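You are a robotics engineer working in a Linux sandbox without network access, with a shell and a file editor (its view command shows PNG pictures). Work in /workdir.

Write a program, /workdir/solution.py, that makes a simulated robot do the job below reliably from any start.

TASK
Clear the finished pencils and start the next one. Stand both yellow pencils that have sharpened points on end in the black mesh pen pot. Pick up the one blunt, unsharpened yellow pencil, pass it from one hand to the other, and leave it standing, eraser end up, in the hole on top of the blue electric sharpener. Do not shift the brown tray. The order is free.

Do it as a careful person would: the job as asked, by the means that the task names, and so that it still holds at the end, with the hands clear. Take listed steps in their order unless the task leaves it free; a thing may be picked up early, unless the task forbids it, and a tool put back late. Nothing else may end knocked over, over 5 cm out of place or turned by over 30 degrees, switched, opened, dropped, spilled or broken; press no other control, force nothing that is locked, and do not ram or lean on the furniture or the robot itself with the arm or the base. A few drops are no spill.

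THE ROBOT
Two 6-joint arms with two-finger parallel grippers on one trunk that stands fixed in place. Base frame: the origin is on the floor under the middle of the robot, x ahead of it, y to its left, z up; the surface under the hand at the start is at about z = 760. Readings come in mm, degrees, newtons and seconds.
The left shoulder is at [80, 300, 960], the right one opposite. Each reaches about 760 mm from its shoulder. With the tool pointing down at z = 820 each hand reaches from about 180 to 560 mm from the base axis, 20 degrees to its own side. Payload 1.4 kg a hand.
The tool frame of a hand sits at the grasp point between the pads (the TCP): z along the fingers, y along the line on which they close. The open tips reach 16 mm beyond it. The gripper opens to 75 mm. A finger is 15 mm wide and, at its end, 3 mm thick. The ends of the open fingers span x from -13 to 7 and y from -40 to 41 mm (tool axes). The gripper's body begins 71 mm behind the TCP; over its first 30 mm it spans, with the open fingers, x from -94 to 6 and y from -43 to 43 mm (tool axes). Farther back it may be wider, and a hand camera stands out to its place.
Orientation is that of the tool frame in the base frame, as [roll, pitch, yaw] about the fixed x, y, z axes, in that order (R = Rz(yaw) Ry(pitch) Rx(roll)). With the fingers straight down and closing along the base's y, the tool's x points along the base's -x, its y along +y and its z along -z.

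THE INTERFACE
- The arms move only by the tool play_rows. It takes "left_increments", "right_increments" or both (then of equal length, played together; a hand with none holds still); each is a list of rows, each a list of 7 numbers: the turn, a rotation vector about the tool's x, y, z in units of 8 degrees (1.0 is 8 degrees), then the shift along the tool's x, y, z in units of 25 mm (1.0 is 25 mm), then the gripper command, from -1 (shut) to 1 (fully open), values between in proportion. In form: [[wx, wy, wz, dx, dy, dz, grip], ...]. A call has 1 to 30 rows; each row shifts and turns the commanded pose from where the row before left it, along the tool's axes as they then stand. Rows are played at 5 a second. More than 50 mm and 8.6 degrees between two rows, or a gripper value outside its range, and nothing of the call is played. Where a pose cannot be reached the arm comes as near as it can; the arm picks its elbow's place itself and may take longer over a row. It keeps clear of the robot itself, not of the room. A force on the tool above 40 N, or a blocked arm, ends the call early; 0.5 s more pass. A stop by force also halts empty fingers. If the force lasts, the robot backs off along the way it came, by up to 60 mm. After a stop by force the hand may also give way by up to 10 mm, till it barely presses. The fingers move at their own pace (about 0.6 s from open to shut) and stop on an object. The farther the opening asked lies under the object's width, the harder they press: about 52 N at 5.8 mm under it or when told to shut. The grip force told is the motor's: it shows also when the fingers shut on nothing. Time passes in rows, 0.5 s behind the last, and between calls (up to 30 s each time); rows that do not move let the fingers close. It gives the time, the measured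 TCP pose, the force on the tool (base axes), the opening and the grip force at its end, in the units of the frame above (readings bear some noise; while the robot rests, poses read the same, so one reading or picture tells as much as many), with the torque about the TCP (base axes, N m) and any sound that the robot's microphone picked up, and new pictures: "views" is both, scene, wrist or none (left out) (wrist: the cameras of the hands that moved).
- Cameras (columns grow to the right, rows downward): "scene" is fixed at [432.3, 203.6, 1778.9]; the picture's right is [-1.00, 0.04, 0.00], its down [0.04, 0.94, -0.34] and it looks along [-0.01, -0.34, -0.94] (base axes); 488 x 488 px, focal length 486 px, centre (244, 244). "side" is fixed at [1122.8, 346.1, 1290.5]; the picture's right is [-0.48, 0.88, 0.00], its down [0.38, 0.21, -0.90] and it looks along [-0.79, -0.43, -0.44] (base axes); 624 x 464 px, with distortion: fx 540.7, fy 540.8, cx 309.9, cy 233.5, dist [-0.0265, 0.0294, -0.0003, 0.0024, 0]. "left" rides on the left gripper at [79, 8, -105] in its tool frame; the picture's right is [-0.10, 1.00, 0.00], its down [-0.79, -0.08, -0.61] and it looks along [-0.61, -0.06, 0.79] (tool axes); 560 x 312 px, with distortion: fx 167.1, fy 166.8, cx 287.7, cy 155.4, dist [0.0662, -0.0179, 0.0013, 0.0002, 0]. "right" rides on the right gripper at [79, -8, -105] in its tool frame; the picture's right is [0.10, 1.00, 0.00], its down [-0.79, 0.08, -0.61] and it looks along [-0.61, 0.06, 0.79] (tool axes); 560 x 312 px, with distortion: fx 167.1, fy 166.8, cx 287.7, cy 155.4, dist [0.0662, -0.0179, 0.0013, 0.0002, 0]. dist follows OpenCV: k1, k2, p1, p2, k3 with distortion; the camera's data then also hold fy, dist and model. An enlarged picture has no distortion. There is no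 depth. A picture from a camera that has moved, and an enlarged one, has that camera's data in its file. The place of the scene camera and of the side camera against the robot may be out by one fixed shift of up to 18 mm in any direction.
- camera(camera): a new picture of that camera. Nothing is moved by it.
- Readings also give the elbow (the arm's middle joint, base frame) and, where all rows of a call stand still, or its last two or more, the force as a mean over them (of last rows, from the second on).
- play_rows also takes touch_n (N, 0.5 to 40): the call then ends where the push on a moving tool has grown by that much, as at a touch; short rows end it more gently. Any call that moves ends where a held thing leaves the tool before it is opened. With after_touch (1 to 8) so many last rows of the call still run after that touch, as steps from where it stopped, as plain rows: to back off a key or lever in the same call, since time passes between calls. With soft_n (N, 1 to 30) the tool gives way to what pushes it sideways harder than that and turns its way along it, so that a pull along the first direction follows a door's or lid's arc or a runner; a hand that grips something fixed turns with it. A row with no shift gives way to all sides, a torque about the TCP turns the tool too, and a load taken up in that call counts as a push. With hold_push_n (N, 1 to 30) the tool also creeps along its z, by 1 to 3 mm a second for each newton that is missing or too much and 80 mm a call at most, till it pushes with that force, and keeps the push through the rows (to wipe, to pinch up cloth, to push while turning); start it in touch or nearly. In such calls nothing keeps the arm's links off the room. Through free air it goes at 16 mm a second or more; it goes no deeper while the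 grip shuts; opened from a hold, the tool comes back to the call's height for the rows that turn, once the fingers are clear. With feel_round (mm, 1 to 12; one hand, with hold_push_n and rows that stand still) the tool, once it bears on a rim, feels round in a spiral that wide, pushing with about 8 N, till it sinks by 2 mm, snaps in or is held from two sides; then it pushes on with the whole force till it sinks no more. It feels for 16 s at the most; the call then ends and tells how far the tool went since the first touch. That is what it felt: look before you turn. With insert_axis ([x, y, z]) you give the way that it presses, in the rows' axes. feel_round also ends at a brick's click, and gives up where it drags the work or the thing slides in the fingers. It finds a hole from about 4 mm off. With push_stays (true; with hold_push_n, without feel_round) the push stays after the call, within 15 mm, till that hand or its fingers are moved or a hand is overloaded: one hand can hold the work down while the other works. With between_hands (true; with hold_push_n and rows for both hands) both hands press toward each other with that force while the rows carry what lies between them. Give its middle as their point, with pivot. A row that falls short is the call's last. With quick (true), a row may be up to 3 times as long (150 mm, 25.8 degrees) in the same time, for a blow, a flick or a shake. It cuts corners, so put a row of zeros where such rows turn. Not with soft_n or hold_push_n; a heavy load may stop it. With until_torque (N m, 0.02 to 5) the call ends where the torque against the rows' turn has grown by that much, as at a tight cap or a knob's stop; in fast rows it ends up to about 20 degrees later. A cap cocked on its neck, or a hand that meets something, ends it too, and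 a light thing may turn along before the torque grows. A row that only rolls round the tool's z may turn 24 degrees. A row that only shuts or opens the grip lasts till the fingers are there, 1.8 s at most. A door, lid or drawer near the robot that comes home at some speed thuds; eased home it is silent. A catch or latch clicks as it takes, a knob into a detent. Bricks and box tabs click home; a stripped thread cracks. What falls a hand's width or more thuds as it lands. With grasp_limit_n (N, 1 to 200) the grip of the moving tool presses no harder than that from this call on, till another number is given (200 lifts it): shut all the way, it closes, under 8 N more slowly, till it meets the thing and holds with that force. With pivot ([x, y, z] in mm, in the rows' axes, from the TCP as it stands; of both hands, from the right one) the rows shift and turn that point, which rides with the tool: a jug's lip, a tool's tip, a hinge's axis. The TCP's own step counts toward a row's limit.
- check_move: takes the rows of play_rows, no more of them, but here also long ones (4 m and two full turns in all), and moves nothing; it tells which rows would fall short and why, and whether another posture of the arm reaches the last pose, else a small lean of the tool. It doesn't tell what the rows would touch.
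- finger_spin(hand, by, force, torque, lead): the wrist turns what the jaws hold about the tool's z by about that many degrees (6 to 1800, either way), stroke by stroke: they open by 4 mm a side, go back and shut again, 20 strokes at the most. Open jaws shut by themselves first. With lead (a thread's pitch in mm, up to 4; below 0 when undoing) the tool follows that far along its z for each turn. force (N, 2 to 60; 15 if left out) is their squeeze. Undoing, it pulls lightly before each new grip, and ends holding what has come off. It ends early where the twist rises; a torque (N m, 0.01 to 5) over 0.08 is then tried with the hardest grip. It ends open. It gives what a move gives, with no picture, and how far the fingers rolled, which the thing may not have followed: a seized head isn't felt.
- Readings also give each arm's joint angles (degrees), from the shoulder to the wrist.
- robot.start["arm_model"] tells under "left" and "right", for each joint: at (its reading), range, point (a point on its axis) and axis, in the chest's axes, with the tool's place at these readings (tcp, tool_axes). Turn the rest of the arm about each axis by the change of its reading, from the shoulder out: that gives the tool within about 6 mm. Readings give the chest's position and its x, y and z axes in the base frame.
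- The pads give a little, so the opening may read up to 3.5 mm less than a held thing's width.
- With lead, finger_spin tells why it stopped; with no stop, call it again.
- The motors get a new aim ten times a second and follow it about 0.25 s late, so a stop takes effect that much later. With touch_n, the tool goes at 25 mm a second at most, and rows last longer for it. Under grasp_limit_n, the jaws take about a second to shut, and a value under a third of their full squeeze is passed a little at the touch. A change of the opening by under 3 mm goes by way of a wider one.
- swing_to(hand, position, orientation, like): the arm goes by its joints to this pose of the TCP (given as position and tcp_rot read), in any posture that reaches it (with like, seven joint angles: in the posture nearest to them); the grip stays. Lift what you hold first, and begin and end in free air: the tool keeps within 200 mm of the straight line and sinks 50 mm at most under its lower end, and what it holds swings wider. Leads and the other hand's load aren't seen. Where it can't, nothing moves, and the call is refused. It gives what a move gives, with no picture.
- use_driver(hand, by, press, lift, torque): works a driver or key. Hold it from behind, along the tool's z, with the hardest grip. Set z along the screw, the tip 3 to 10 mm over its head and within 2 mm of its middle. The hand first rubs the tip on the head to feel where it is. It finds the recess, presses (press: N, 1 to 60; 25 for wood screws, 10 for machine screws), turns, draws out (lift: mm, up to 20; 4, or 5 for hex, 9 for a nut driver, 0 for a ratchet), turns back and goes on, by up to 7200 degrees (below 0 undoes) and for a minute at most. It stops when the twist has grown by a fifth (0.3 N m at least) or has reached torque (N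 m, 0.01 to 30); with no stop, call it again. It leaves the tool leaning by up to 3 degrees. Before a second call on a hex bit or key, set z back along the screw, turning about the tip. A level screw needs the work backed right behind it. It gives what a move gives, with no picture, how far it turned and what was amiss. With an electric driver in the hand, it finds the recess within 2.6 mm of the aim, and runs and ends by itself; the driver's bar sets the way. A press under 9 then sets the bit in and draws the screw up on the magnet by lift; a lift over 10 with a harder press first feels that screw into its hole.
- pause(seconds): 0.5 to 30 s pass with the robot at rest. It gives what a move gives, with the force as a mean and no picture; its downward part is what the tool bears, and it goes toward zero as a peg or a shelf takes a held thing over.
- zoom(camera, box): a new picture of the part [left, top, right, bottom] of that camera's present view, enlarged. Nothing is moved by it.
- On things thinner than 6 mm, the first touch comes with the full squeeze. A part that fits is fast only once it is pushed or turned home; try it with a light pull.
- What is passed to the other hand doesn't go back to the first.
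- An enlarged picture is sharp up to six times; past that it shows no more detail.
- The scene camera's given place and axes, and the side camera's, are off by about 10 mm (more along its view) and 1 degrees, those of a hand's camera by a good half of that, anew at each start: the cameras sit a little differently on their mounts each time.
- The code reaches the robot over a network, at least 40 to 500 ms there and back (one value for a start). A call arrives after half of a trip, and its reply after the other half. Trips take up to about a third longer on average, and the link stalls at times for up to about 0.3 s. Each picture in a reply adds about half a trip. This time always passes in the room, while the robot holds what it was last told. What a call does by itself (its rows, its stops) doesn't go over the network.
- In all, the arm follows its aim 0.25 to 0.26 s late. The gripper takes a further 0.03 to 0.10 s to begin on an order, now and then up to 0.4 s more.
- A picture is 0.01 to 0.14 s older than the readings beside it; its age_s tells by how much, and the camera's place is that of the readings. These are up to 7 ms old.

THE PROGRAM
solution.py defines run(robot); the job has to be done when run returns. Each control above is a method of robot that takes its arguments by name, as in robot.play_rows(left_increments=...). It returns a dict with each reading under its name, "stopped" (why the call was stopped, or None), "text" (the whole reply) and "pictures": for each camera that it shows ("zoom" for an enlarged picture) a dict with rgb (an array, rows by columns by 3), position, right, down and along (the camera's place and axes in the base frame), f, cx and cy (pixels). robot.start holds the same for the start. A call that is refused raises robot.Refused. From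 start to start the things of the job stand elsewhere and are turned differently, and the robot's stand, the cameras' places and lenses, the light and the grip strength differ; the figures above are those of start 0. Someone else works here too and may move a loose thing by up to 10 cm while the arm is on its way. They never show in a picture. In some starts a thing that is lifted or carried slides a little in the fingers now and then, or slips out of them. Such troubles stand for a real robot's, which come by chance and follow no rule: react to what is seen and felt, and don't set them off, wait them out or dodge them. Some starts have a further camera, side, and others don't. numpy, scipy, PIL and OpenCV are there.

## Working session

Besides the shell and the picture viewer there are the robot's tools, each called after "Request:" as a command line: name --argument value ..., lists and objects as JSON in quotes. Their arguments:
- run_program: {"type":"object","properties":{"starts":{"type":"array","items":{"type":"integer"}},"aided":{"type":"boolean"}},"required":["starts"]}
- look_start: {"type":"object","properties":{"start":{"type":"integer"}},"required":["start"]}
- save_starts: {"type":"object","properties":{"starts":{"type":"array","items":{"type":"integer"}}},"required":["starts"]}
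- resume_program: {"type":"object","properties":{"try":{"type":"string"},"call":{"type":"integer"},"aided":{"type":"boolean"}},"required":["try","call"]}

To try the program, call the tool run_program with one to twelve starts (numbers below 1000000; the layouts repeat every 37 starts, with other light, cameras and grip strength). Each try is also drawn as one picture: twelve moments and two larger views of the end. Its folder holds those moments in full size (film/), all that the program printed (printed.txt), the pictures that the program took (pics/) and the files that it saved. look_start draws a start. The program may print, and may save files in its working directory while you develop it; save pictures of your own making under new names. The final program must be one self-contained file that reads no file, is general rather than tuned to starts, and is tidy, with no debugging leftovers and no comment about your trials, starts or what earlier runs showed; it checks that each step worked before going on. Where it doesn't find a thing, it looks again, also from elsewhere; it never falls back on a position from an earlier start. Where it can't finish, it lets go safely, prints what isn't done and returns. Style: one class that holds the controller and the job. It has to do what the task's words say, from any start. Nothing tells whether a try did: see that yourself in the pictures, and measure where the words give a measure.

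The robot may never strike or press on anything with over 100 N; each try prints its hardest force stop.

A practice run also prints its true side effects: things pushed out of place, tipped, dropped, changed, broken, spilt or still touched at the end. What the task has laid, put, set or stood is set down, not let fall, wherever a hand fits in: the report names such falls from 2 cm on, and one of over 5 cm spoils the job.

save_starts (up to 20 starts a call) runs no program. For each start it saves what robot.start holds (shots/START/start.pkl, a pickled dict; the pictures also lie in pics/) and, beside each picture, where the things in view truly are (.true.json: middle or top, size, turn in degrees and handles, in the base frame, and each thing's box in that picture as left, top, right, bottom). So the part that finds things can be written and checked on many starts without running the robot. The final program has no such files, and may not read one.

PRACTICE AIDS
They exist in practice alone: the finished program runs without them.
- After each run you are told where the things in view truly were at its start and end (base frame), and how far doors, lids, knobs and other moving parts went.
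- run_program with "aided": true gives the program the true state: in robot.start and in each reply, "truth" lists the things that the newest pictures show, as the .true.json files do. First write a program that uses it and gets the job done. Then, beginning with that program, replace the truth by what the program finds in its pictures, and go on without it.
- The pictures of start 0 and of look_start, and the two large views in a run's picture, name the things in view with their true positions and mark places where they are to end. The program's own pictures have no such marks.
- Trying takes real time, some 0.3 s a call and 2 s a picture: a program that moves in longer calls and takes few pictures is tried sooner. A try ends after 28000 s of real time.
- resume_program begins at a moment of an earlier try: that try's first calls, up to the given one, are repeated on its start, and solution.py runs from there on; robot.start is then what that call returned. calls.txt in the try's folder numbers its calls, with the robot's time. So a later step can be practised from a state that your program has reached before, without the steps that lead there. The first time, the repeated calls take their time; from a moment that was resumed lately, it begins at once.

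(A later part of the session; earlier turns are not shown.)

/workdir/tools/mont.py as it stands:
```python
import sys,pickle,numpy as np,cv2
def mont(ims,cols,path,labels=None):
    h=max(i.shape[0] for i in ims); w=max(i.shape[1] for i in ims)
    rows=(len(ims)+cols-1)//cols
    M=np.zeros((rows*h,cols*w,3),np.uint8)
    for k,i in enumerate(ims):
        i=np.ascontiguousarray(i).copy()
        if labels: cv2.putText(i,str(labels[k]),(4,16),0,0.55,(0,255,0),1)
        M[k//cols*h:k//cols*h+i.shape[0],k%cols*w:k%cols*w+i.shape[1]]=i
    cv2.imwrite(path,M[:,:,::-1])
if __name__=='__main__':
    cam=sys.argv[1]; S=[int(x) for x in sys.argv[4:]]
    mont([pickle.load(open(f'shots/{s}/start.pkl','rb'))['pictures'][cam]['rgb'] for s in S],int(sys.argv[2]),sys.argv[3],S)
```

View /workdir/view/a.png

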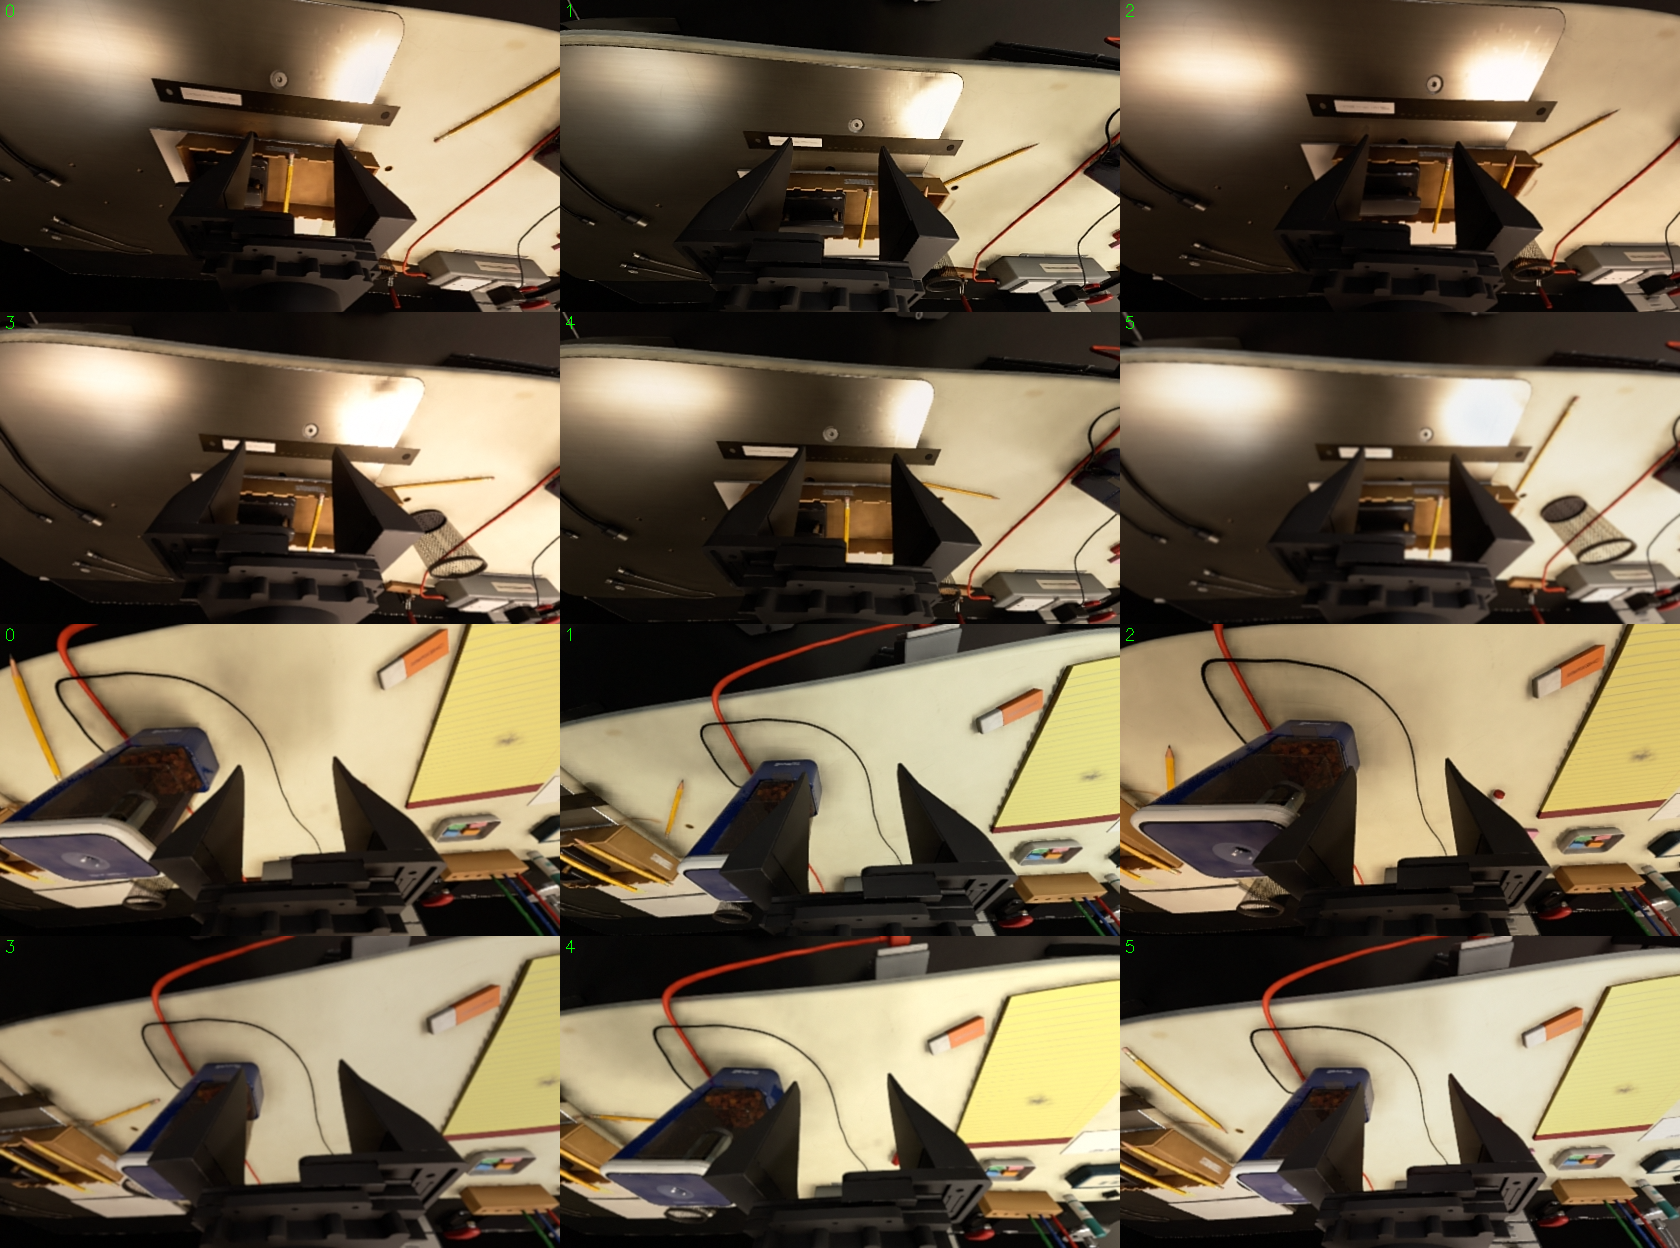

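View /workdir/view/b.png

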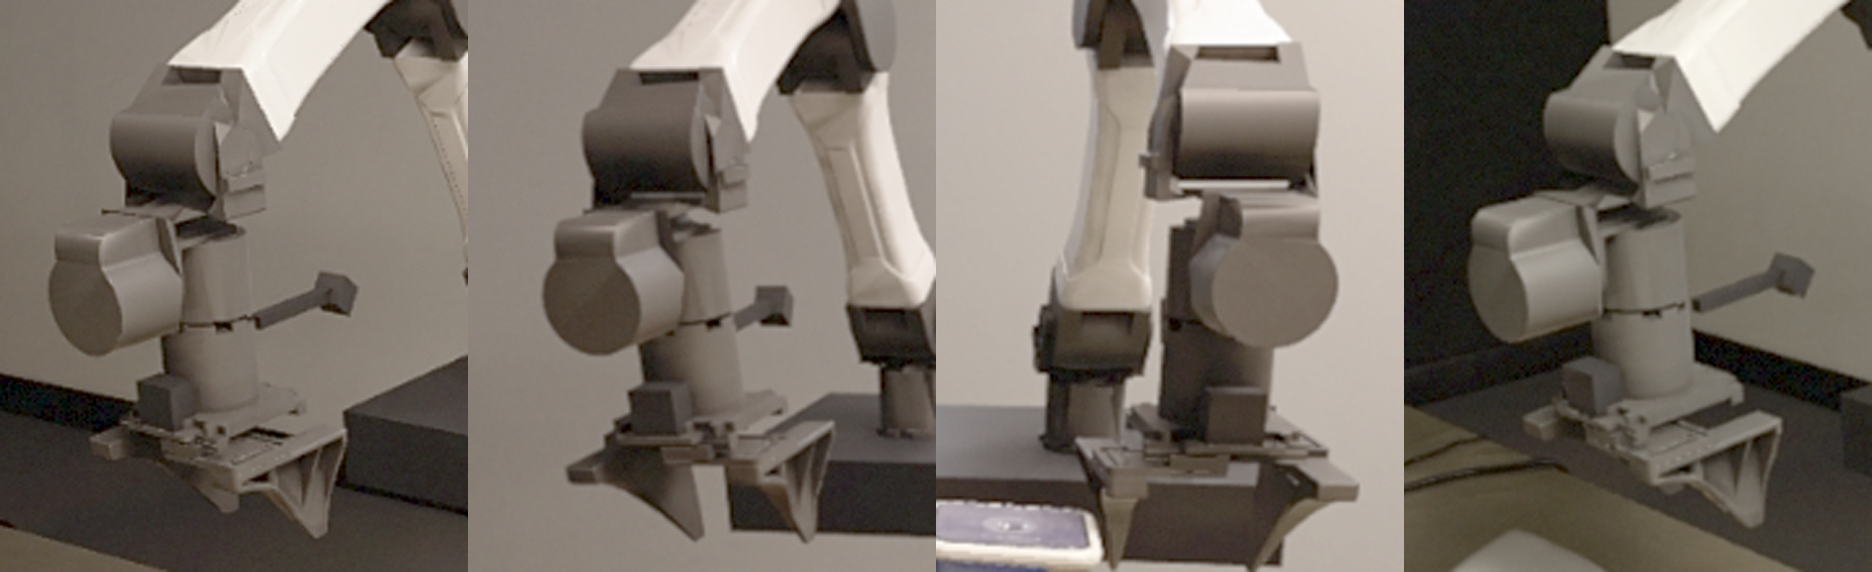

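```bash
cd /workdir; mkdir -p dev; cat > dev/base.py <<'E'
import pickle, time, os, sys
import numpy as np, cv2
from scipy.spatial.transform import Rotation as Rot

def unit(v):
    v=np.asarray(v,float); return v/np.linalg.norm(v)
def pose(R,p):
    T=np.eye(4); T[:3,:3]=R; T[:3,3]=p; return T
def rot(axis,deg): return Rot.from_rotvec(unit(axis)*np.radians(deg)).as_matrix()
def inv(T): return pose(T[:3,:3].T,-T[:3,:3].T@T[:3,3])
L1,L2,L3=264.0,252.3,74.0
WR=np.array([-44.2,0,-166.2])
SIDE={'left':1,'right':-1}
# q = azimuth, upper arm lean from vertical, elbow bend, wrist pitch, wrist yaw, roll (deg, own convention)
def fk(h,q):
    az,a,b,c,d,e=q
    Rz=rot([0,0,1],az); p=np.array([60,300*SIDE[h],960.])+Rz@[20,0,0]
    R=Rz@rot([0,1,0],a); el=p+R@[0,0,L1]
    R=R@rot([0,1,0],b); w=el+R@[0,0,L2]
    R=R@rot([0,1,0],c); W=w+R@[0,0,L3]
    R=R@rot([1,0,0],d)@rot([0,0,1],e)
    return pose(R,W-R@WR)
def ik(h,T):
    R=T[:3,:3]; W=T[:3,3]+R@WR-[60,300*SIDE[h],960]
    az=np.degrees(np.arctan2(W[1],W[0])); M=rot([0,0,1],-az)@R
    pitch,d,e=Rot.from_matrix(M).as_euler('YXZ',degrees=True)
    if pitch<-20: pitch+=360
    r=np.hypot(W[0],W[1])-20-L3*np.sin(np.radians(pitch)); z=W[2]-L3*np.cos(np.radians(pitch))
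    cb=(r*r+z*z-L1*L1-L2*L2)/(2*L1*L2)
    if abs(cb)>1: return None
    b=np.arccos(cb); a=np.arctan2(r,z)-np.arctan2(L2*np.sin(b),L1+L2*np.cos(b))
    a,b=np.degrees(a),np.degrees(b)
    return np.array([az,a,b,pitch-a-b,d,e])
def tool(az,tilt,roll=0,side=0):
    return rot([0,0,1],az)@rot([0,1,0],180-tilt)@rot([1,0,0],side)@rot([0,0,1],roll)
class Base:
    def __init__(s,robot):
        s.r=robot; s.last=robot.start; s.log=[]
        s.cmd={h:s.meas(h) for h in SIDE}; s.grip={h:1.0 for h in SIDE}
    def meas(s,h,r=None):
        r=r or s.last
        return pose(Rot.from_euler('xyz',r[h+'_tcp_rot'],degrees=True).as_matrix(),r[h+'_position'])
    def rec(s,tag,r):
        s.log.append((tag,{h:s.cmd[h].copy() for h in SIDE},r))
        return r
    def save(s):
        pickle.dump(s.log,open('log.pkl','wb'))
    def play(s,h,Ts,**kw):
        rows=[]; T=s.cmd[h]
        for N in Ts:
            D=inv(T)@N
            rows.append([*(Rot.from_matrix(D[:3,:3]).as_rotvec(degrees=True)/8),*(D[:3,3]/25),s.grip[h]]); T=N
        for i in range(0,len(rows),30):
            s.last=s.r.play_rows(**{h+'_increments':[[float(x) for x in r] for r in rows[i:i+30]]},**kw)
            s.cmd[h]=Ts[min(i+29,len(Ts)-1)]
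            s.rec('play',s.last)
            if s.last['stopped']: print('STOP',s.last['stopped']); break
        return s.last
    def line(s,h,T,step=30,**kw):
        A=s.cmd[h]; w=Rot.from_matrix(A[:3,:3].T@T[:3,:3]).as_rotvec()
        n=int(max(1,np.ceil(np.linalg.norm(T[:3,3]-A[:3,3])/step),np.ceil(np.degrees(np.linalg.norm(w))/6)))
        Ts=[pose(A[:3,:3]@Rot.from_rotvec(w*k/n).as_matrix(),A[:3,3]+(T[:3,3]-A[:3,3])*k/n) for k in range(1,n+1)]
        return s.play(h,Ts+[T],**kw)
    def show(s,h,tag=''):
        M=s.meas(h); C=s.cmd[h]
        print(tag,h,'t',s.last['t'],'cmd',C[:3,3].round(1),'err',(M[:3,3]-C[:3,3]).round(1),Rot.from_matrix(M[:3,:3]@C[:3,:3].T).as_rotvec(degrees=True).round(1),'F',s.last[h+'_force'],'q',s.last[h+'_joint angles'],'ik',None if ik(h,M) is None else ik(h,M).round(1),'w',s.last[h+'_grip_width'])
    def cam(s,c,tag='cam'):
        return s.rec(tag,s.r.camera(camera=c))
    def zoom(s,c,box,tag='zoom'):
        return s.rec(tag,s.r.zoom(camera=c,box=[int(b) for b in box]))
E
cat > dev/e1.py <<'E'
def run(robot):
    s=Base(robot); print(os.getcwd())
    s.rec('start',robot.start)
    for h in SIDE:
        s.show(h)
        T=s.cmd[h].copy(); T[2,3]=1020; s.line(h,T); s.show(h,'up')
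        s.play(h,[s.cmd[h]]); s.show(h,'zero')
        s.play(h,[s.cmd[h]]*3); s.show(h,'zero')
    print(s.last['text'])
    r=s.zoom('scene',[140,160,260,280]); print(r['text']); print({k:(v if k!='rgb' else v.shape) for k,v in r['pictures']['zoom'].items()}); print(r.keys())
    s.zoom('scene',[220,350,300,430]); s.zoom('scene',[60,245,140,325])
    h='left'
    for tilt,p in ((30,[400,160,1020]),(55,[423,141,1020]),(55,[423,141,980])):
        s.line(h,pose(tool(-24,tilt),p)); s.show(h,'sharp')
        s.cam(h); r=s.zoom(h,[200,0,380,150]); print({k:(v if k!='rgb' else v.shape) for k,v in r['pictures']['zoom'].items()})
    s.line(h,pose(tool(0,30),[400,300,1050]))
    h='right'
    for az,tilt,p in ((0,20,[520,-260,940]),(10,25,[540,-200,880]),(25,40,[600,-120,980]),(40,10,[380,-40,900]),(45,50,[400,20,1050])):
        s.line(h,pose(tool(az,tilt),p)); s.show(h,'look')
        s.cam(h); r=s.zoom(h,[150,0,430,200])
    s.grip[h]=-1; s.play(h,[s.cmd[h]]*4); s.show(h,'shut'); s.cam(h); s.zoom(h,[230,100,350,220]); s.cam('side')
    s.save()
E
cat dev/base.py dev/e1.py > solution.py; python3 -c "
exec(open('dev/base.py').read())
d=pickle.load(open('shots/0/start.pkl','rb'))
class R: start=d
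s=Base(R)
for h in SIDE:
    s.show(h); print(fk(h,ik(h,s.meas(h)))-s.meas(h))
"
```

```text
 left t 0.0 cmd [395.9 298.3 886.5] err [0. 0. 0.] [0. 0. 0.] F [-1.0, -0.3, -0.9] q [0.2, 26.6, 0.0, 93.2, 60.4, 89.9, -0.2] ik [-0.3 26.5 79.5 74.1  0.1  0.2] w 74.9
[[ 1.11022302e-16  1.56125113e-17 -2.32019265e-16  5.68434189e-14]
 [ 1.73472348e-17  0.00000000e+00 -1.53089347e-16  0.00000000e+00]
 [ 1.80411242e-16 -1.53739868e-16  0.00000000e+00  2.27373675e-13]
 [ 0.00000000e+00  0.00000000e+00  0.00000000e+00  0.00000000e+00]]
 right t 0.0 cmd [ 396.9 -300.4  884.6] err [0. 0. 0.] [0. 0. 0.] F [-0.4, -0.4, 0.0] q [-0.2, 26.8, 0.0, 93.3, 60.0, 89.7, -0.3] ik [-0.2 26.8 79.5 73.7 -0.3 -0.2] w 74.7
[[-6.66133815e-16  5.63304596e-17  2.10334905e-17 -5.68434189e-14]
 [ 5.83868279e-17  1.11022302e-16 -5.20417043e-18  0.00000000e+00]
 [ 1.72472770e-17 -3.46944695e-18 -4.44089210e-16  0.00000000e+00]
 [ 0.00000000e+00  0.00000000e+00  0.00000000e+00  0.00000000e+00]]
```

Request:
run_program --starts '[0]' --aided true

```text
start 0: the program ran to its end; ended at 33 s after 38 calls; force stops 0; side effects: none; picture: runs/003_start0/film.png
truly, at the start (base frame, mm): sharpened pencil middle [364.0, -19.0, 764.0], turned 146.0 degrees; pen pot top [728.0, -79.0, 764.0], turned 29.0 degrees; sharpened pencil middle [534.0, -202.0, 820.0], turned -173.0 degrees; unsharpened pencil middle [544.0, -295.0, 821.0], turned 2.0 degrees; electric sharpener hole top [423.0, 141.0, 872.0], turned -96.0 degrees; steel ruler middle [403.0, -321.0, 780.0], turned -90.0 degrees; shavings bin middle [410.0, 153.0, 859.0], turned -96.0 degrees; hole punch lever middle [525.0, -388.0, 846.0], turned to -0.0 degrees (shut 0.0, open 16.0); sharpener rotor middle [423.0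, 141.0, 874.0], turned to -0.0 degrees (shut 0.0, open 360.0); pencil tray middle [535.0, -312.0, 802.0], turned -90.0 degrees; sharpener lead middle [498.0, 222.0, 771.0]; electric pencil sharpener middle [423.0, 141.0, 840.0], turned -96.0 degrees; hole punch middle [535.0, -388.0, 807.0], turned -90.0 degrees; eraser middle [360.0, 440.0, 766.0], turned -65.0 degrees; small barrel plug middle [414.0, 87.0, 781.0], turned -6.0 degrees; square work board middle [611.0, -351.0, 782.0], turned -89.0 degrees
truly, at the end (base frame, mm): sharpened pencil middle [364.0, -19.0, 764.0], turned 146.0 degrees; pen pot top [728.0, -79.0, 764.0], turned 29.0 degrees; sharpened pencil middle [534.0, -202.0, 820.0], turned -173.0 degrees; unsharpened pencil middle [544.0, -295.0, 821.0], turned 2.0 degrees; electric sharpener hole top [423.0, 141.0, 872.0], turned -96.0 degrees; sharpener rotor middle [423.0, 141.0, 874.0], turned to -0.0 degrees (shut 0.0, open 360.0); shavings bin middle [410.0, 153.0, 859.0], turned -96.0 degrees; electric pencil sharpener middle [423.0, 141.0, 840.0], turned -96.0 degrees; small barrel plug middle [414.0, 87.0, 781.0], turned -6.0 degrees; sharpener lead middle [498.0, 222.0, 771.0]; eraser middle [360.0, 440.0, 766.0], turned -65.0 degrees; extension cord middle [484.0, 131.0, 710.0]; marker pen middle [600.0, 400.0, 769.0], turned -10.0 degrees; notepad middle [460.0, 600.0, 764.0], turned -86.0 degrees; pen pot middle [728.0, -79.0, 809.0], turned 29.0 degrees; steel ruler middle [403.0, -321.0, 780.0], turned -90.0 degrees
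truly, parts that move: hole punch lever turns from 0 (shut) to 16 (open) degrees: -0 at the start, -0 to -0 on the way, -0 at the end; sharpener rotor turns from 0 (shut) to 360 (open) degrees: -0 at the start, -0 to -0 on the way, -0 at the end
mes; it has an f, cx and cy of its own', 'truth', 'pictures'])
sharp left t 10.7 cmd [ 400.  160. 1020.] err [  0.1  -0.1 -11.9] [0.  0.2 0.3] F [3.4, -0.2, 0.7] q [22.1, 3.3, 0.0, 97.1, 49.9, 89.1, -1.4] ik [-22.2   3.3  83.4  63.6   0.9   1.3] w 74.9
{'position': array([ 292.1,  215.9, 1059.7]), 'right': array([0.4789, 0.8767, 0.0457]), 'down': array([ 0.3166, -0.221 ,  0.9225]), 'along': array([ 0.8188, -0.4273, -0.3834]), 'f': 360.3, 'cx': 275.2, 'cy': 323.2, 'age_s': 0.09, 'rgb': (312, 560, 3)}
sharp left t 13.1 cmd [ 423.  141. 1020.] err [  0.8   0.9 -10.7] [0.3 0.3 0. ] F [-0.1, 0.7, 0.9] q [23.4, -9.5, 0.0, 121.5, 13.4, 89.7, -0.5] ik [-23.4  -9.4 107.6  27.2   0.4   0.5] w 74.9
{'position': array([ 306.4,  202.1, 1005.5]), 'right': array([0.4561, 0.8862, 0.0814]), 'down': array([-0.0726, -0.0541,  0.9959]), 'along': array([ 0.8869, -0.4601,  0.0397]), 'f': 360.3, 'cx': 275.2, 'cy': 323.2, 'age_s': 0.096, 'rgb': (312, 560, 3)}
sharp left t 14.9 cmd [423. 141. 980.] err [ 0.6  0.6 -6.2] [-0.  -0.5  0. ] F [-0.2, 0.5, 2.4] q [23.5, -8.1, 0.0, 129.2, 3.4, 89.7, -0.4] ik [-23.5  -8.1 115.4  17.2   0.3   0.4] w 74.9
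{'position': array([306.2, 201.9, 967.8]), 'right': array([0.4549, 0.8867, 0.0825]), 'down': array([-0.0859, -0.0486,  0.9951]), 'along': array([ 0.8864, -0.4598,  0.0541]), 'f': 360.3, 'cx': 275.2, 'cy': 323.2, 'age_s': 0.103, 'rgb': (312, 560, 3)}
look right t 19.6 cmd [ 520. -260.  940.] err [-1.1 -1.4 -5.1] [ 0.5 -0.5  0.5] F [-1.0, -1.2, 0.5] q [4.8, 33.3, 0.0, 71.7, 54.5, 91.1, 4.3] ik [ 4.8 33.4 57.7 68.4  1.1  4.2] w 74.7
look right t 21.6 cmd [ 540. -200.  880.] err [ 0.8 -1.5 -3.7] [ 0.2 -1.1 -0.7] F [-0.3, -0.1, 1.0] q [11.8, 37.1, 0.0, 80.2, 36.6, 91.1, 2.2] ik [11.7 37.2 66.3 50.4  1.1  2.2] w 74.7
look right t 24.0 cmd [ 600. -120.  980.] err [-0.3 -3.  -4.9] [ 0.1 -0.5 -0.6] F [-9.4, -3.2, -3.5] q [17.2, 41.6, 0.0, 55.5, 42.6, 85.4, -5.5] ik [17.2 41.7 41.5 56.5 -4.6 -5.5] w 74.7
look right t 27.2 cmd [380. -40. 900.] err [  0.5   0.9 -11.8] [ 0.3 -0.2  0.2] F [0.0, -0.3, 0.1] q [39.1, 33.4, 0.0, 81.3, 54.9, 89.7, -1.0] ik [39.1 33.5 67.4 68.7 -0.3 -1. ] w 74.7
look right t 30.0 cmd [ 400.   20. 1050.] err [  1.2  -0.9 -14.4] [-0.4  0.4 -0.3] F [3.2, 2.5, 1.6] q [42.7, 8.9, 0.0, 93.9, 27.7, 88.4, -1.3] ik [42.7  8.9 80.1 41.5 -1.6 -1.3] w 74.7
shut right t 32.4 cmd [ 400.   20. 1050.] err [  0.8  -1.1 -14.3] [-0.2  0.3 -0.2] F [3.4, 3.0, 2.0] q [42.6, 8.7, 0.0, 94.1, 27.5, 88.3, -1.3] ik [42.6  8.8 80.3 41.4 -1.7 -1.3] w 0.1
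```

```bash
cd /workdir; ls runs/003_start0 runs/003_start0/pics; head -c 5000 runs/003_start0/printed.txt; cat runs/003_start0/calls.txt | cut -c1-150 | head -20
```

```text
runs/003_start0:
calls.txt
film
film.png
log.pkl
pics
printed.txt
solution.py

runs/003_start0/pics:
000_left.json
000_left.png
000_right.json
000_right.png
000_scene.json
000_scene.png
000_side.json
000_side.png
008_zoom.json
008_zoom.png
009_zoom.json
009_zoom.png
010_zoom.json
010_zoom.png
013_left.json
013_left.png
014_zoom.json
014_zoom.png
016_left.json
016_left.png
017_zoom.json
017_zoom.png
019_left.json
019_left.png
020_zoom.json
020_zoom.png
024_right.json
024_right.png
025_zoom.json
025_zoom.png
027_right.json
027_right.png
028_zoom.json
028_zoom.png
031_right.json
031_right.png
032_zoom.json
032_zoom.png
034_right.json
034_right.png
035_zoom.json
035_zoom.png
038_right.json
038_right.png
039_zoom.json
039_zoom.png
041_right.json
041_right.png
042_zoom.json
042_zoom.png
043_side.json
043_side.png
/workdir/runs/003_start0
 left t 0.0 cmd [395.9 298.3 886.5] err [0. 0. 0.] [0. 0. 0.] F [-1.0, -0.3, -0.9] q [0.2, 26.6, 0.0, 93.2, 60.4, 89.9, -0.2] ik [-0.3 26.5 79.5 74.1  0.1  0.2] w 74.9
up left t 1.6 cmd [ 395.9  298.3 1020. ] err [ -0.5  -0.4 -11.2] [-0.  -0.1 -0.1] F [0.8, 0.5, -1.1] q [0.3, 25.2, 0.0, 67.1, 87.8, 89.9, -0.2] ik [-3.000e-01  2.520e+01  5.340e+01  1.015e+02  1.000e-01  3.000e-01] w 74.9
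zero left t 2.5 cmd [ 395.9  298.3 1020. ] err [ -0.5   0.  -11.2] [0. 0. 0.] F [-1.7, -0.6, -0.6] q [0.3, 25.2, 0.0, 67.1, 87.8, 89.9, -0.2] ik [-3.000e-01  2.530e+01  5.320e+01  1.016e+02  1.000e-01  2.000e-01] w 74.9
zero left t 3.8 cmd [ 395.9  298.3 1020. ] err [ -0.5   0.  -11.2] [0. 0. 0.] F [-2.0, -0.4, -0.7] q [0.3, 25.2, 0.0, 67.1, 87.8, 89.9, -0.2] ik [-3.000e-01  2.530e+01  5.320e+01  1.016e+02  1.000e-01  2.000e-01] w 74.9
 right t 3.8 cmd [ 396.9 -300.4  884.6] err [ 0.  -0.2  0. ] [ 0.1  0.  -0. ] F [0.6, -0.9, -0.4] q [-0.3, 26.8, 0.0, 93.3, 60.0, 89.6, -0.3] ik [-0.3 26.8 79.5 73.7 -0.4 -0.3] w 74.7
up right t 5.5 cmd [ 396.9 -300.4 1020. ] err [ -1.1   0.2 -10. ] [ 0.1 -0.1  0. ] F [1.0, -1.0, -0.2] q [-0.2, 25.2, 0.0, 66.7, 88.0, 89.6, -0.2] ik [ -0.2  25.2  53.  101.7  -0.4  -0.2] w 74.7
zero right t 6.4 cmd [ 396.9 -300.4 1020. ] err [ -1.   -0.3 -10. ] [ 0.1 -0.1 -0.1] F [-1.3, 0.4, -0.3] q [-0.3, 25.2, 0.0, 66.7, 88.0, 89.6, -0.2] ik [ -0.3  25.3  52.9 101.7  -0.4  -0.2] w 74.7
zero right t 7.6 cmd [ 396.9 -300.4 1020. ] err [ -1.   -0.3 -10. ] [ 0.1 -0.1 -0.1] F [-1.2, 0.3, -0.7] q [-0.3, 25.2, 0.0, 66.7, 88.0, 89.6, -0.2] ik [ -0.3  25.3  52.9 101.7  -0.4  -0.2] w 74.7
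t: 7.6
left_position: [395.5, 298.3, 1008.9]
left_tcp_rot: [-179.9, 0.0, 179.5]
left_force: [-2.0, 0.8, -1.7]
left_mean force: [-2.21, -0.42, -1.28]
left_torque: [0.01, -0.01, 0.06]
left_grip_width: 74.9
left_finger_force: 0.0
left_joint angles: [0.3, 25.2, 0.0, 67.1, 87.8, 89.9, -0.2]
left_elbow: [191.4, 301.9, 1200.1]
right_position: [395.9, -300.7, 1010.0]
right_tcp_rot: [179.6, 0.1, 179.9]
right_force: [-1.2, 0.3, -0.7]
right_mean force: [-1.42, -0.05, -1.2]
right_torque: [-0.01, -0.03, 0.0]
right_grip_width: 74.7
right_finger_force: 0.0
right_joint angles: [-0.3, 25.2, 0.0, 66.7, 88.0, 89.6, -0.2]
right_elbow: [193.1, -302.5, 1195.7]
right joints allow a turn about the tool's z of: [120.0, -120.0]
chest position: [0.1, 0.1, 960.0]
chest axes: [[1.0, 0.0, 0.0], [0.0, 1.0, 0.0], [0.0, 0.0, 1.0]]
4.07 times; it has an f, cx and cy of its own
{'position': array([ 432.3,  203.6, 1778.9]), 'right': array([-0.9991,  0.0432,  0.    ]), 'down': array([ 0.0406,  0.9394, -0.3405]), 'along': array([-0.0147, -0.3402, -0.9403]), 'f': 1974.2, 'cx': 422.9, 'cy': 341.6, 'age_s': 0.081, 'rgb': (488, 488, 3)}
dict_keys(['stopped', 'text', '4.07 times; it has an f, cx and cy of its own', 'truth', 'pictures'])
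sharp left t 10.7 cmd [ 400.  160. 1020.] err [  0.1  -0.1 -11.9] [0.  0.2 0.3] F [3.4, -0.2, 0.7] q [22.1, 3.3, 0.0, 97.1, 49.9, 89.1, -1.4] ik [-22.2   3.3  83.4  63.6   0.9   1.3] w 74.9
{'position': array([ 292.1,  215.9, 1059.7]), 'right': array([0.4789, 0.8767, 0.0457]), 'down': array([ 0.3166, -0.221 ,  0.9225]), 'along': array([ 0.8188, -0.4273, -0.3834]), 'f': 360.3, 'cx': 275.2, 'cy': 323.2, 'age_s': 0.09, 'rgb': (312, 560, 3)}
sharp left t 13.1 cmd [ 423.  141. 1020.] err [  0.8   0.9 -10.7] [0.3 0.3 0. ] F [-0.1, 0.7, 0.9] q [23.4, -9.5, 0.0, 121.5, 13.4, 89.7, -0.5] ik [-23.4  -9.4 107.6  27.2   0.4   0.5] w 74.9
{'position': array([ 306.4,  202.1, 1005.5]), 'right': array([0.4561, 0.8862, 0.0814]), 'down': array([-0.0726, -0.0541,  0.9959]), 'along': array([ 0.8869, -0.4601,  0.0397]), 'f': 360.3, 'cx': 275.2, 'cy': 323.2, 'age_s': 0.096, 'rgb': (312, 560, 3)}
sharp left t 14.9 cmd [423. 141. 980.] err [ 0.6  0.6 -6.2] [-0.  -0.5  0. ] F [-0.2, 0.5, 2.4] q [23.5, -8.1, 0.0, 129.2, 3.4, 89.7, -0.4] ik [-23.5  -8.1 115.4  17.2   0.3   0.4] w 74.9
{'position': array([306.2, 201.9, 967.8]), 'right': array([0.4549, 0.8867, 0.0825]), 'down': array([-0.0859, -0.0486,  0.9951]), 'along': array([ 0.8864, -0.4598,  0.0541]), 'f': 360.3, 'cx': 275.2, 'cy': 323.2, 'age_s': 0.103, 'rgb': (312, 560, 3)}
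look right t 19.6 cmd [ 520. -260.  940.] err [-1.1 -1.4 -5.1] [ 0.5 -0.5  0.5] F [-1.0, -1.2, 0.5] q [4.8, 33.3, 0.0, 71.7, 54.5, 91.1, 4.3] ik [ 4.8 33.4 57.7 68.4  1.1  4.2] w 74.7
look right t 21.6 cmd [ 540. -200.  880.] err [ 0.8 -1.5 -3.7] [ 0.2 -1.1 -0.7] F [-0.3, -0.1, 1.0] q [11.8, 37.1, 0.0, 80.2, 36.6, 91.1, 2.2] ik [11.7 37.2 66.3 50.4  1.1  2.2] w 74.7
look right t 24.0 cmd [ 600. -120.  980.] err [-0.3 -3.  -4.9] [ 0.1 -0.5 -0.6] F [-9.4, -3.2, -3.5] q [17.2, 41.6, 0.0, 55.5, 42.6, 85.4, -5.5] ik [17.2 41.7 41.5 56.5 -4.6 -5.5] w 74.7
look right t 27.2 cmd [380. -40. 900.] err [  0.5   0.9 -11.8] [ 0.3 -0.2  0.2] F [0.0, -0.3, 0.1] q [39.1, 33.4, 0.0, 81.3, 54.9, 89.7, -1.0] ik [39.1 33.5 67.4 68.7 -0.3 -1. ] w 74.7
look right t 30.0 cmd [ 400.   20. 1050.] err [  1.2  -0.9 -14.4] [-0.4  0.4 -0.3] F [3.2, 21 1.6 s play_rows
2 2.5 s play_rows
3 3.8 s play_rows
4 5.5 s play_rows
5 6.4 s play_rows
6 7.6 s play_rows
7 7.8 s zoom
8 8.1 s zoom
9 8.3 s zoom
10 10.7 s play_rows
11 10.9 s camera
12 11.1 s zoom
13 13.1 s play_rows
14 13.3 s camera
15 13.6 s zoom
16 14.9 s play_rows
17 15.1 s camera
18 15.4 s zoom
19 17.5 s play_rows
20 19.6 s play_rows
```

```bash
cd /workdir; cat > tools/m.py <<'E'
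import sys,glob,cv2,os
sys.path.insert(0,'tools')
from mont import mont
# m.py run cols out ids...
d=sys.argv[1]; d=d if os.path.isdir(d) else glob.glob(f'runs/{int(d):03d}_*')[0]
fs=[]
for i in sys.argv[4:]:
    if '-' in i:
        a,b=i.split('-')
        for k in range(int(a),int(b)+1): fs+=sorted(glob.glob(f'{d}/pics/{k:03d}_*.png'))
    else: fs+=sorted(glob.glob(f'{d}/pics/{int(i):03d}_*.png'))
mont([cv2.imread(f)[:,:,::-1] for f in fs],int(sys.argv[2]),sys.argv[3],[os.path.basename(f) for f in fs])
E
python3 tools/m.py 3 3 view/a.png 8-10; python3 tools/m.py 3 3 view/b.png 13-42
```

```text
(no output)
```

View /workdir/view/a.png

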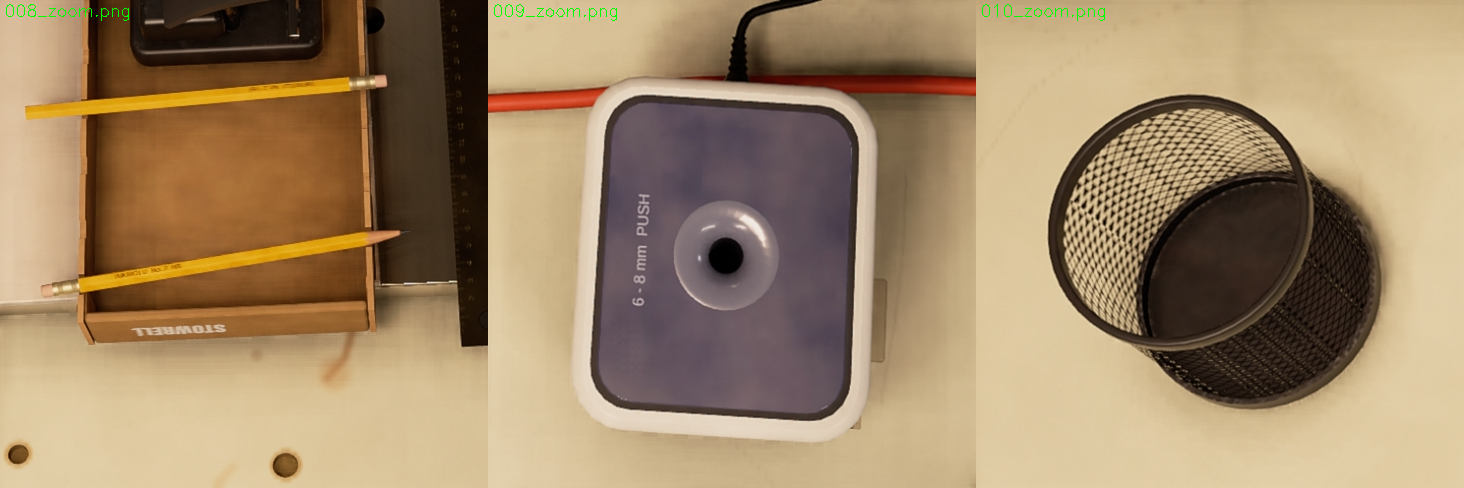

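View /workdir/view/b.png

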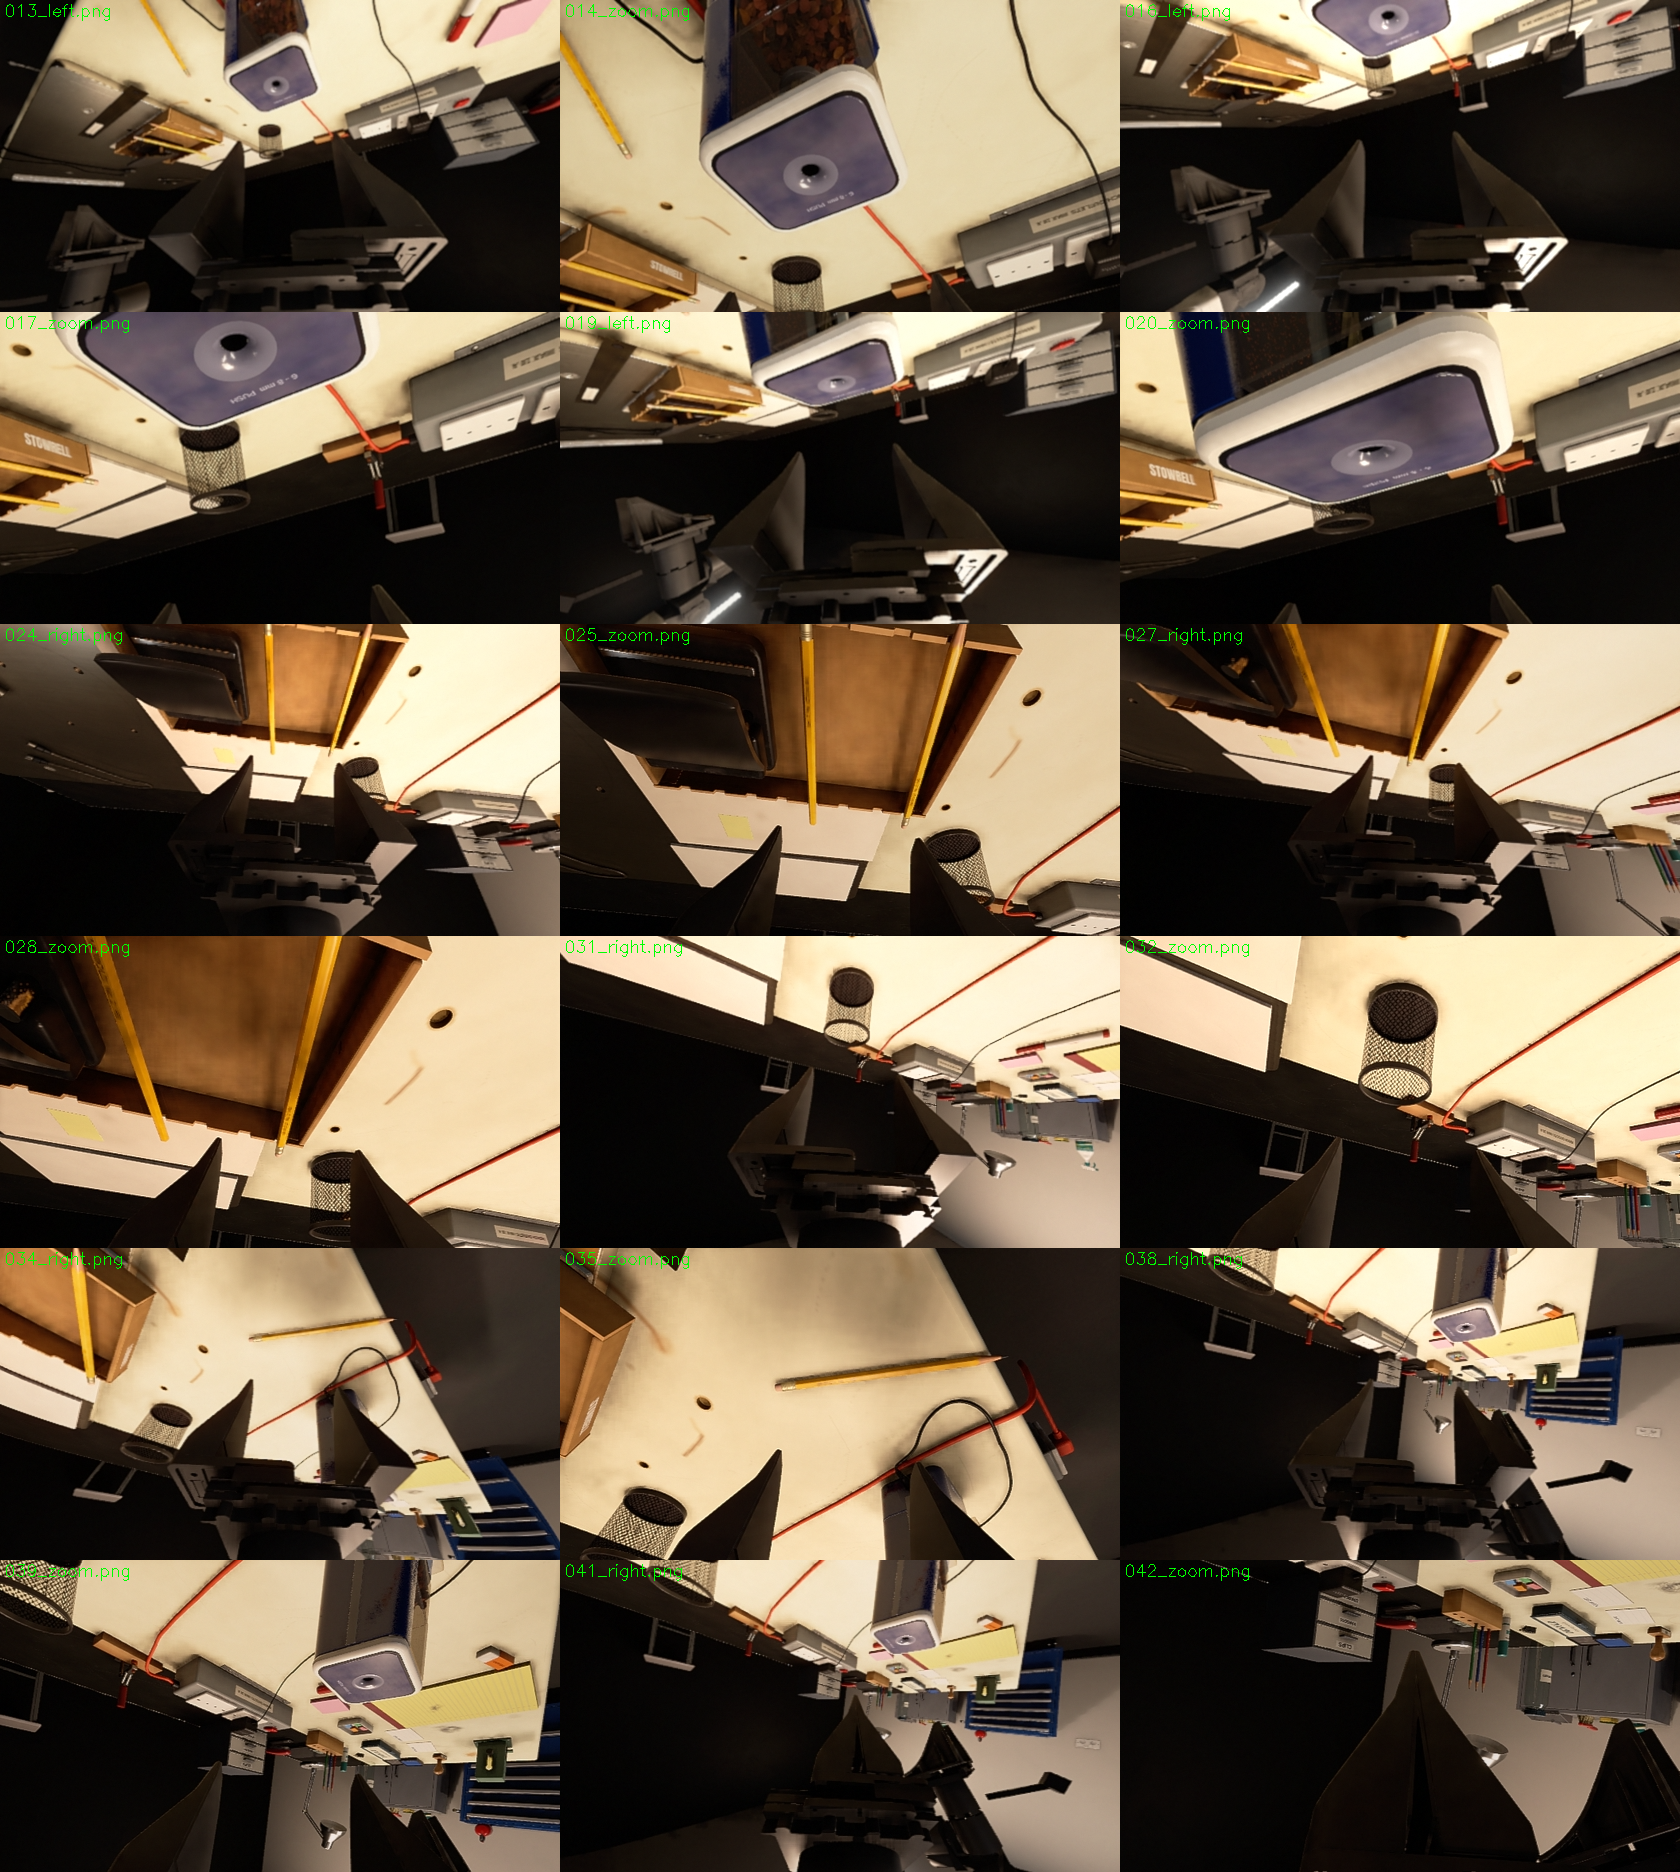

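```bash
cd /workdir; cat > tools/ov.py <<'E'
import sys,pickle,numpy as np,cv2,glob
sys.path.insert(0,'tools')
from mont import mont
def proj(p,X):
    X=np.atleast_2d(X)-p['position']; c=np.stack([X@p['right'],X@p['down'],X@p['along']],1)
    K=np.array([[p['f'],0,p['cx']],[0,p.get('fy',p['f']),p['cy']],[0,0,1]])
    uv=cv2.projectPoints(c,np.zeros(3),np.zeros(3),K,np.array(p.get('dist',np.zeros(5)),float))[0][:,0]
    uv[(c[:,2]<1)|(np.hypot(c[:,0],c[:,1])>2.0*c[:,2])]=np.nan
    return uv
def curves(things):
    out=[]
    for t in things:
        n=t['name']
        if n.endswith('sharpened pencil'):
            y=np.radians(t['yaw']); e=np.radians(t['tilt']); d=np.array([np.cos(y)*np.cos(e),np.sin(y)*np.cos(e),np.sin(e)])
            out.append(np.array(t['centre'])+np.linspace(-95,95,20)[:,None]*d)
        if n=='pen pot':
            c=t.get('top',t.get('centre')); a=np.linspace(0,6.3,30)
            for z in(760,858): out.append(np.stack([c[0]+40*np.cos(a),c[1]+40*np.sin(a),a*0+z],1))
        if n=='electric pencil sharpener':
            y=np.radians(t['yaw']); R=np.array([[np.cos(y),-np.sin(y),0],[np.sin(y),np.cos(y),0],[0,0,1]])
            out.append(np.array([[45,39,80],[45,-39,80],[-45,-39,80],[-45,39,80],[45,39,80],[0,0,80]])@R.T+t['centre'])
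    return out
def draw(p,cs,col=(0,255,0)):
    im=np.ascontiguousarray(p['rgb']).copy()
    for c in cs:
        uv=proj(p,c)
        for a,b in zip(uv[:-1],uv[1:]):
            if np.isfinite(a).all() and np.isfinite(b).all(): cv2.line(im,tuple(int(x) for x in a),tuple(int(x) for x in b),col,1)
    return im
if __name__=='__main__':
    log=pickle.load(open(glob.glob(f'runs/{int(sys.argv[1]):03d}_*')[0]+'/log.pkl','rb'))
    cs=curves(log[0][2]['truth'] if isinstance(log[0][2]['truth'],list) else log[0][2]['truth']['things'])
    ims=[draw(p,cs) for tag,c,r in log for k,p in r['pictures'].items() if k in('left','right')]
    mont(ims,3,'view/a.png')
E
python3 tools/ov.py 3; python3 -c "
import pickle
log=pickle.load(open('runs/003_start0/log.pkl','rb'))
for t in log[0][2]['truth']: print(t)
print([ (t['name'],t.get('size')) for t in log[-1][2]['truth']])" | cut -c1-400 | tail -8
```

```text
{'name': 'pencil tray', 'centre': [535.0, -312.0, 802.0], 'size': [279.0, 150.0, 35.0], 'yaw': -90.0, 'tilt': 0, 'foot_top_z': [785.0, 820.0]}
{'name': 'sharpener lead', 'centre': [498.0, 222.0, 771.0], 'corners': [[801.0, 335.0, 839.0], [801.0, 335.0, 839.0], [323.0, 144.0, 762.0], [338.0, 42.0, 762.0]], 'top_z': 840.0}
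{'name': 'electric pencil sharpener', 'centre': [423.0, 141.0, 840.0], 'size': [90.0, 78.0, 160.0], 'yaw': -96.0, 'tilt': 0, 'foot_top_z': [760.0, 920.0]}
{'name': 'hole punch', 'centre': [535.0, -388.0, 807.0], 'size': [115.0, 105.0, 38.0], 'yaw': -90.0, 'tilt': 0, 'foot_top_z': [788.0, 826.0]}
{'name': 'eraser', 'centre': [360.0, 440.0, 766.0], 'size': [62.0, 22.0, 12.0], 'yaw': -65.0, 'tilt': 0, 'foot_top_z': [760.0, 772.0]}
{'name': 'small barrel plug', 'centre': [414.0, 87.0, 781.0], 'size': [10.0, 9.0, 37.0], 'yaw': -6.0, 'tilt': 90, 'foot_top_z': [776.0, 786.0]}
{'name': 'square work board', 'centre': [611.0, -351.0, 782.0], 'size': [305.0, 305.0, 6.0], 'yaw': -89.0, 'tilt': 0, 'foot_top_z': [779.0, 785.0]}
[('sharpened pencil', [190.0, 8.0, 7.0]), ('pen pot', [55.0, 55.0]), ('sharpened pencil', [190.0, 8.0, 7.0]), ('unsharpened pencil', [190.0, 8.0, 7.0]), ('electric sharpener hole', [9.0, 9.0]), ('sharpener rotor', None), ('shavings bin', [62.0, 72.0, 95.0]), ('electric pencil sharpener', [90.0, 78.0, 160.0]), ('small barrel plug', [10.0, 9.0, 37.0]), ('sharpener lead', None), ('eraser', [62.0, 22.
```

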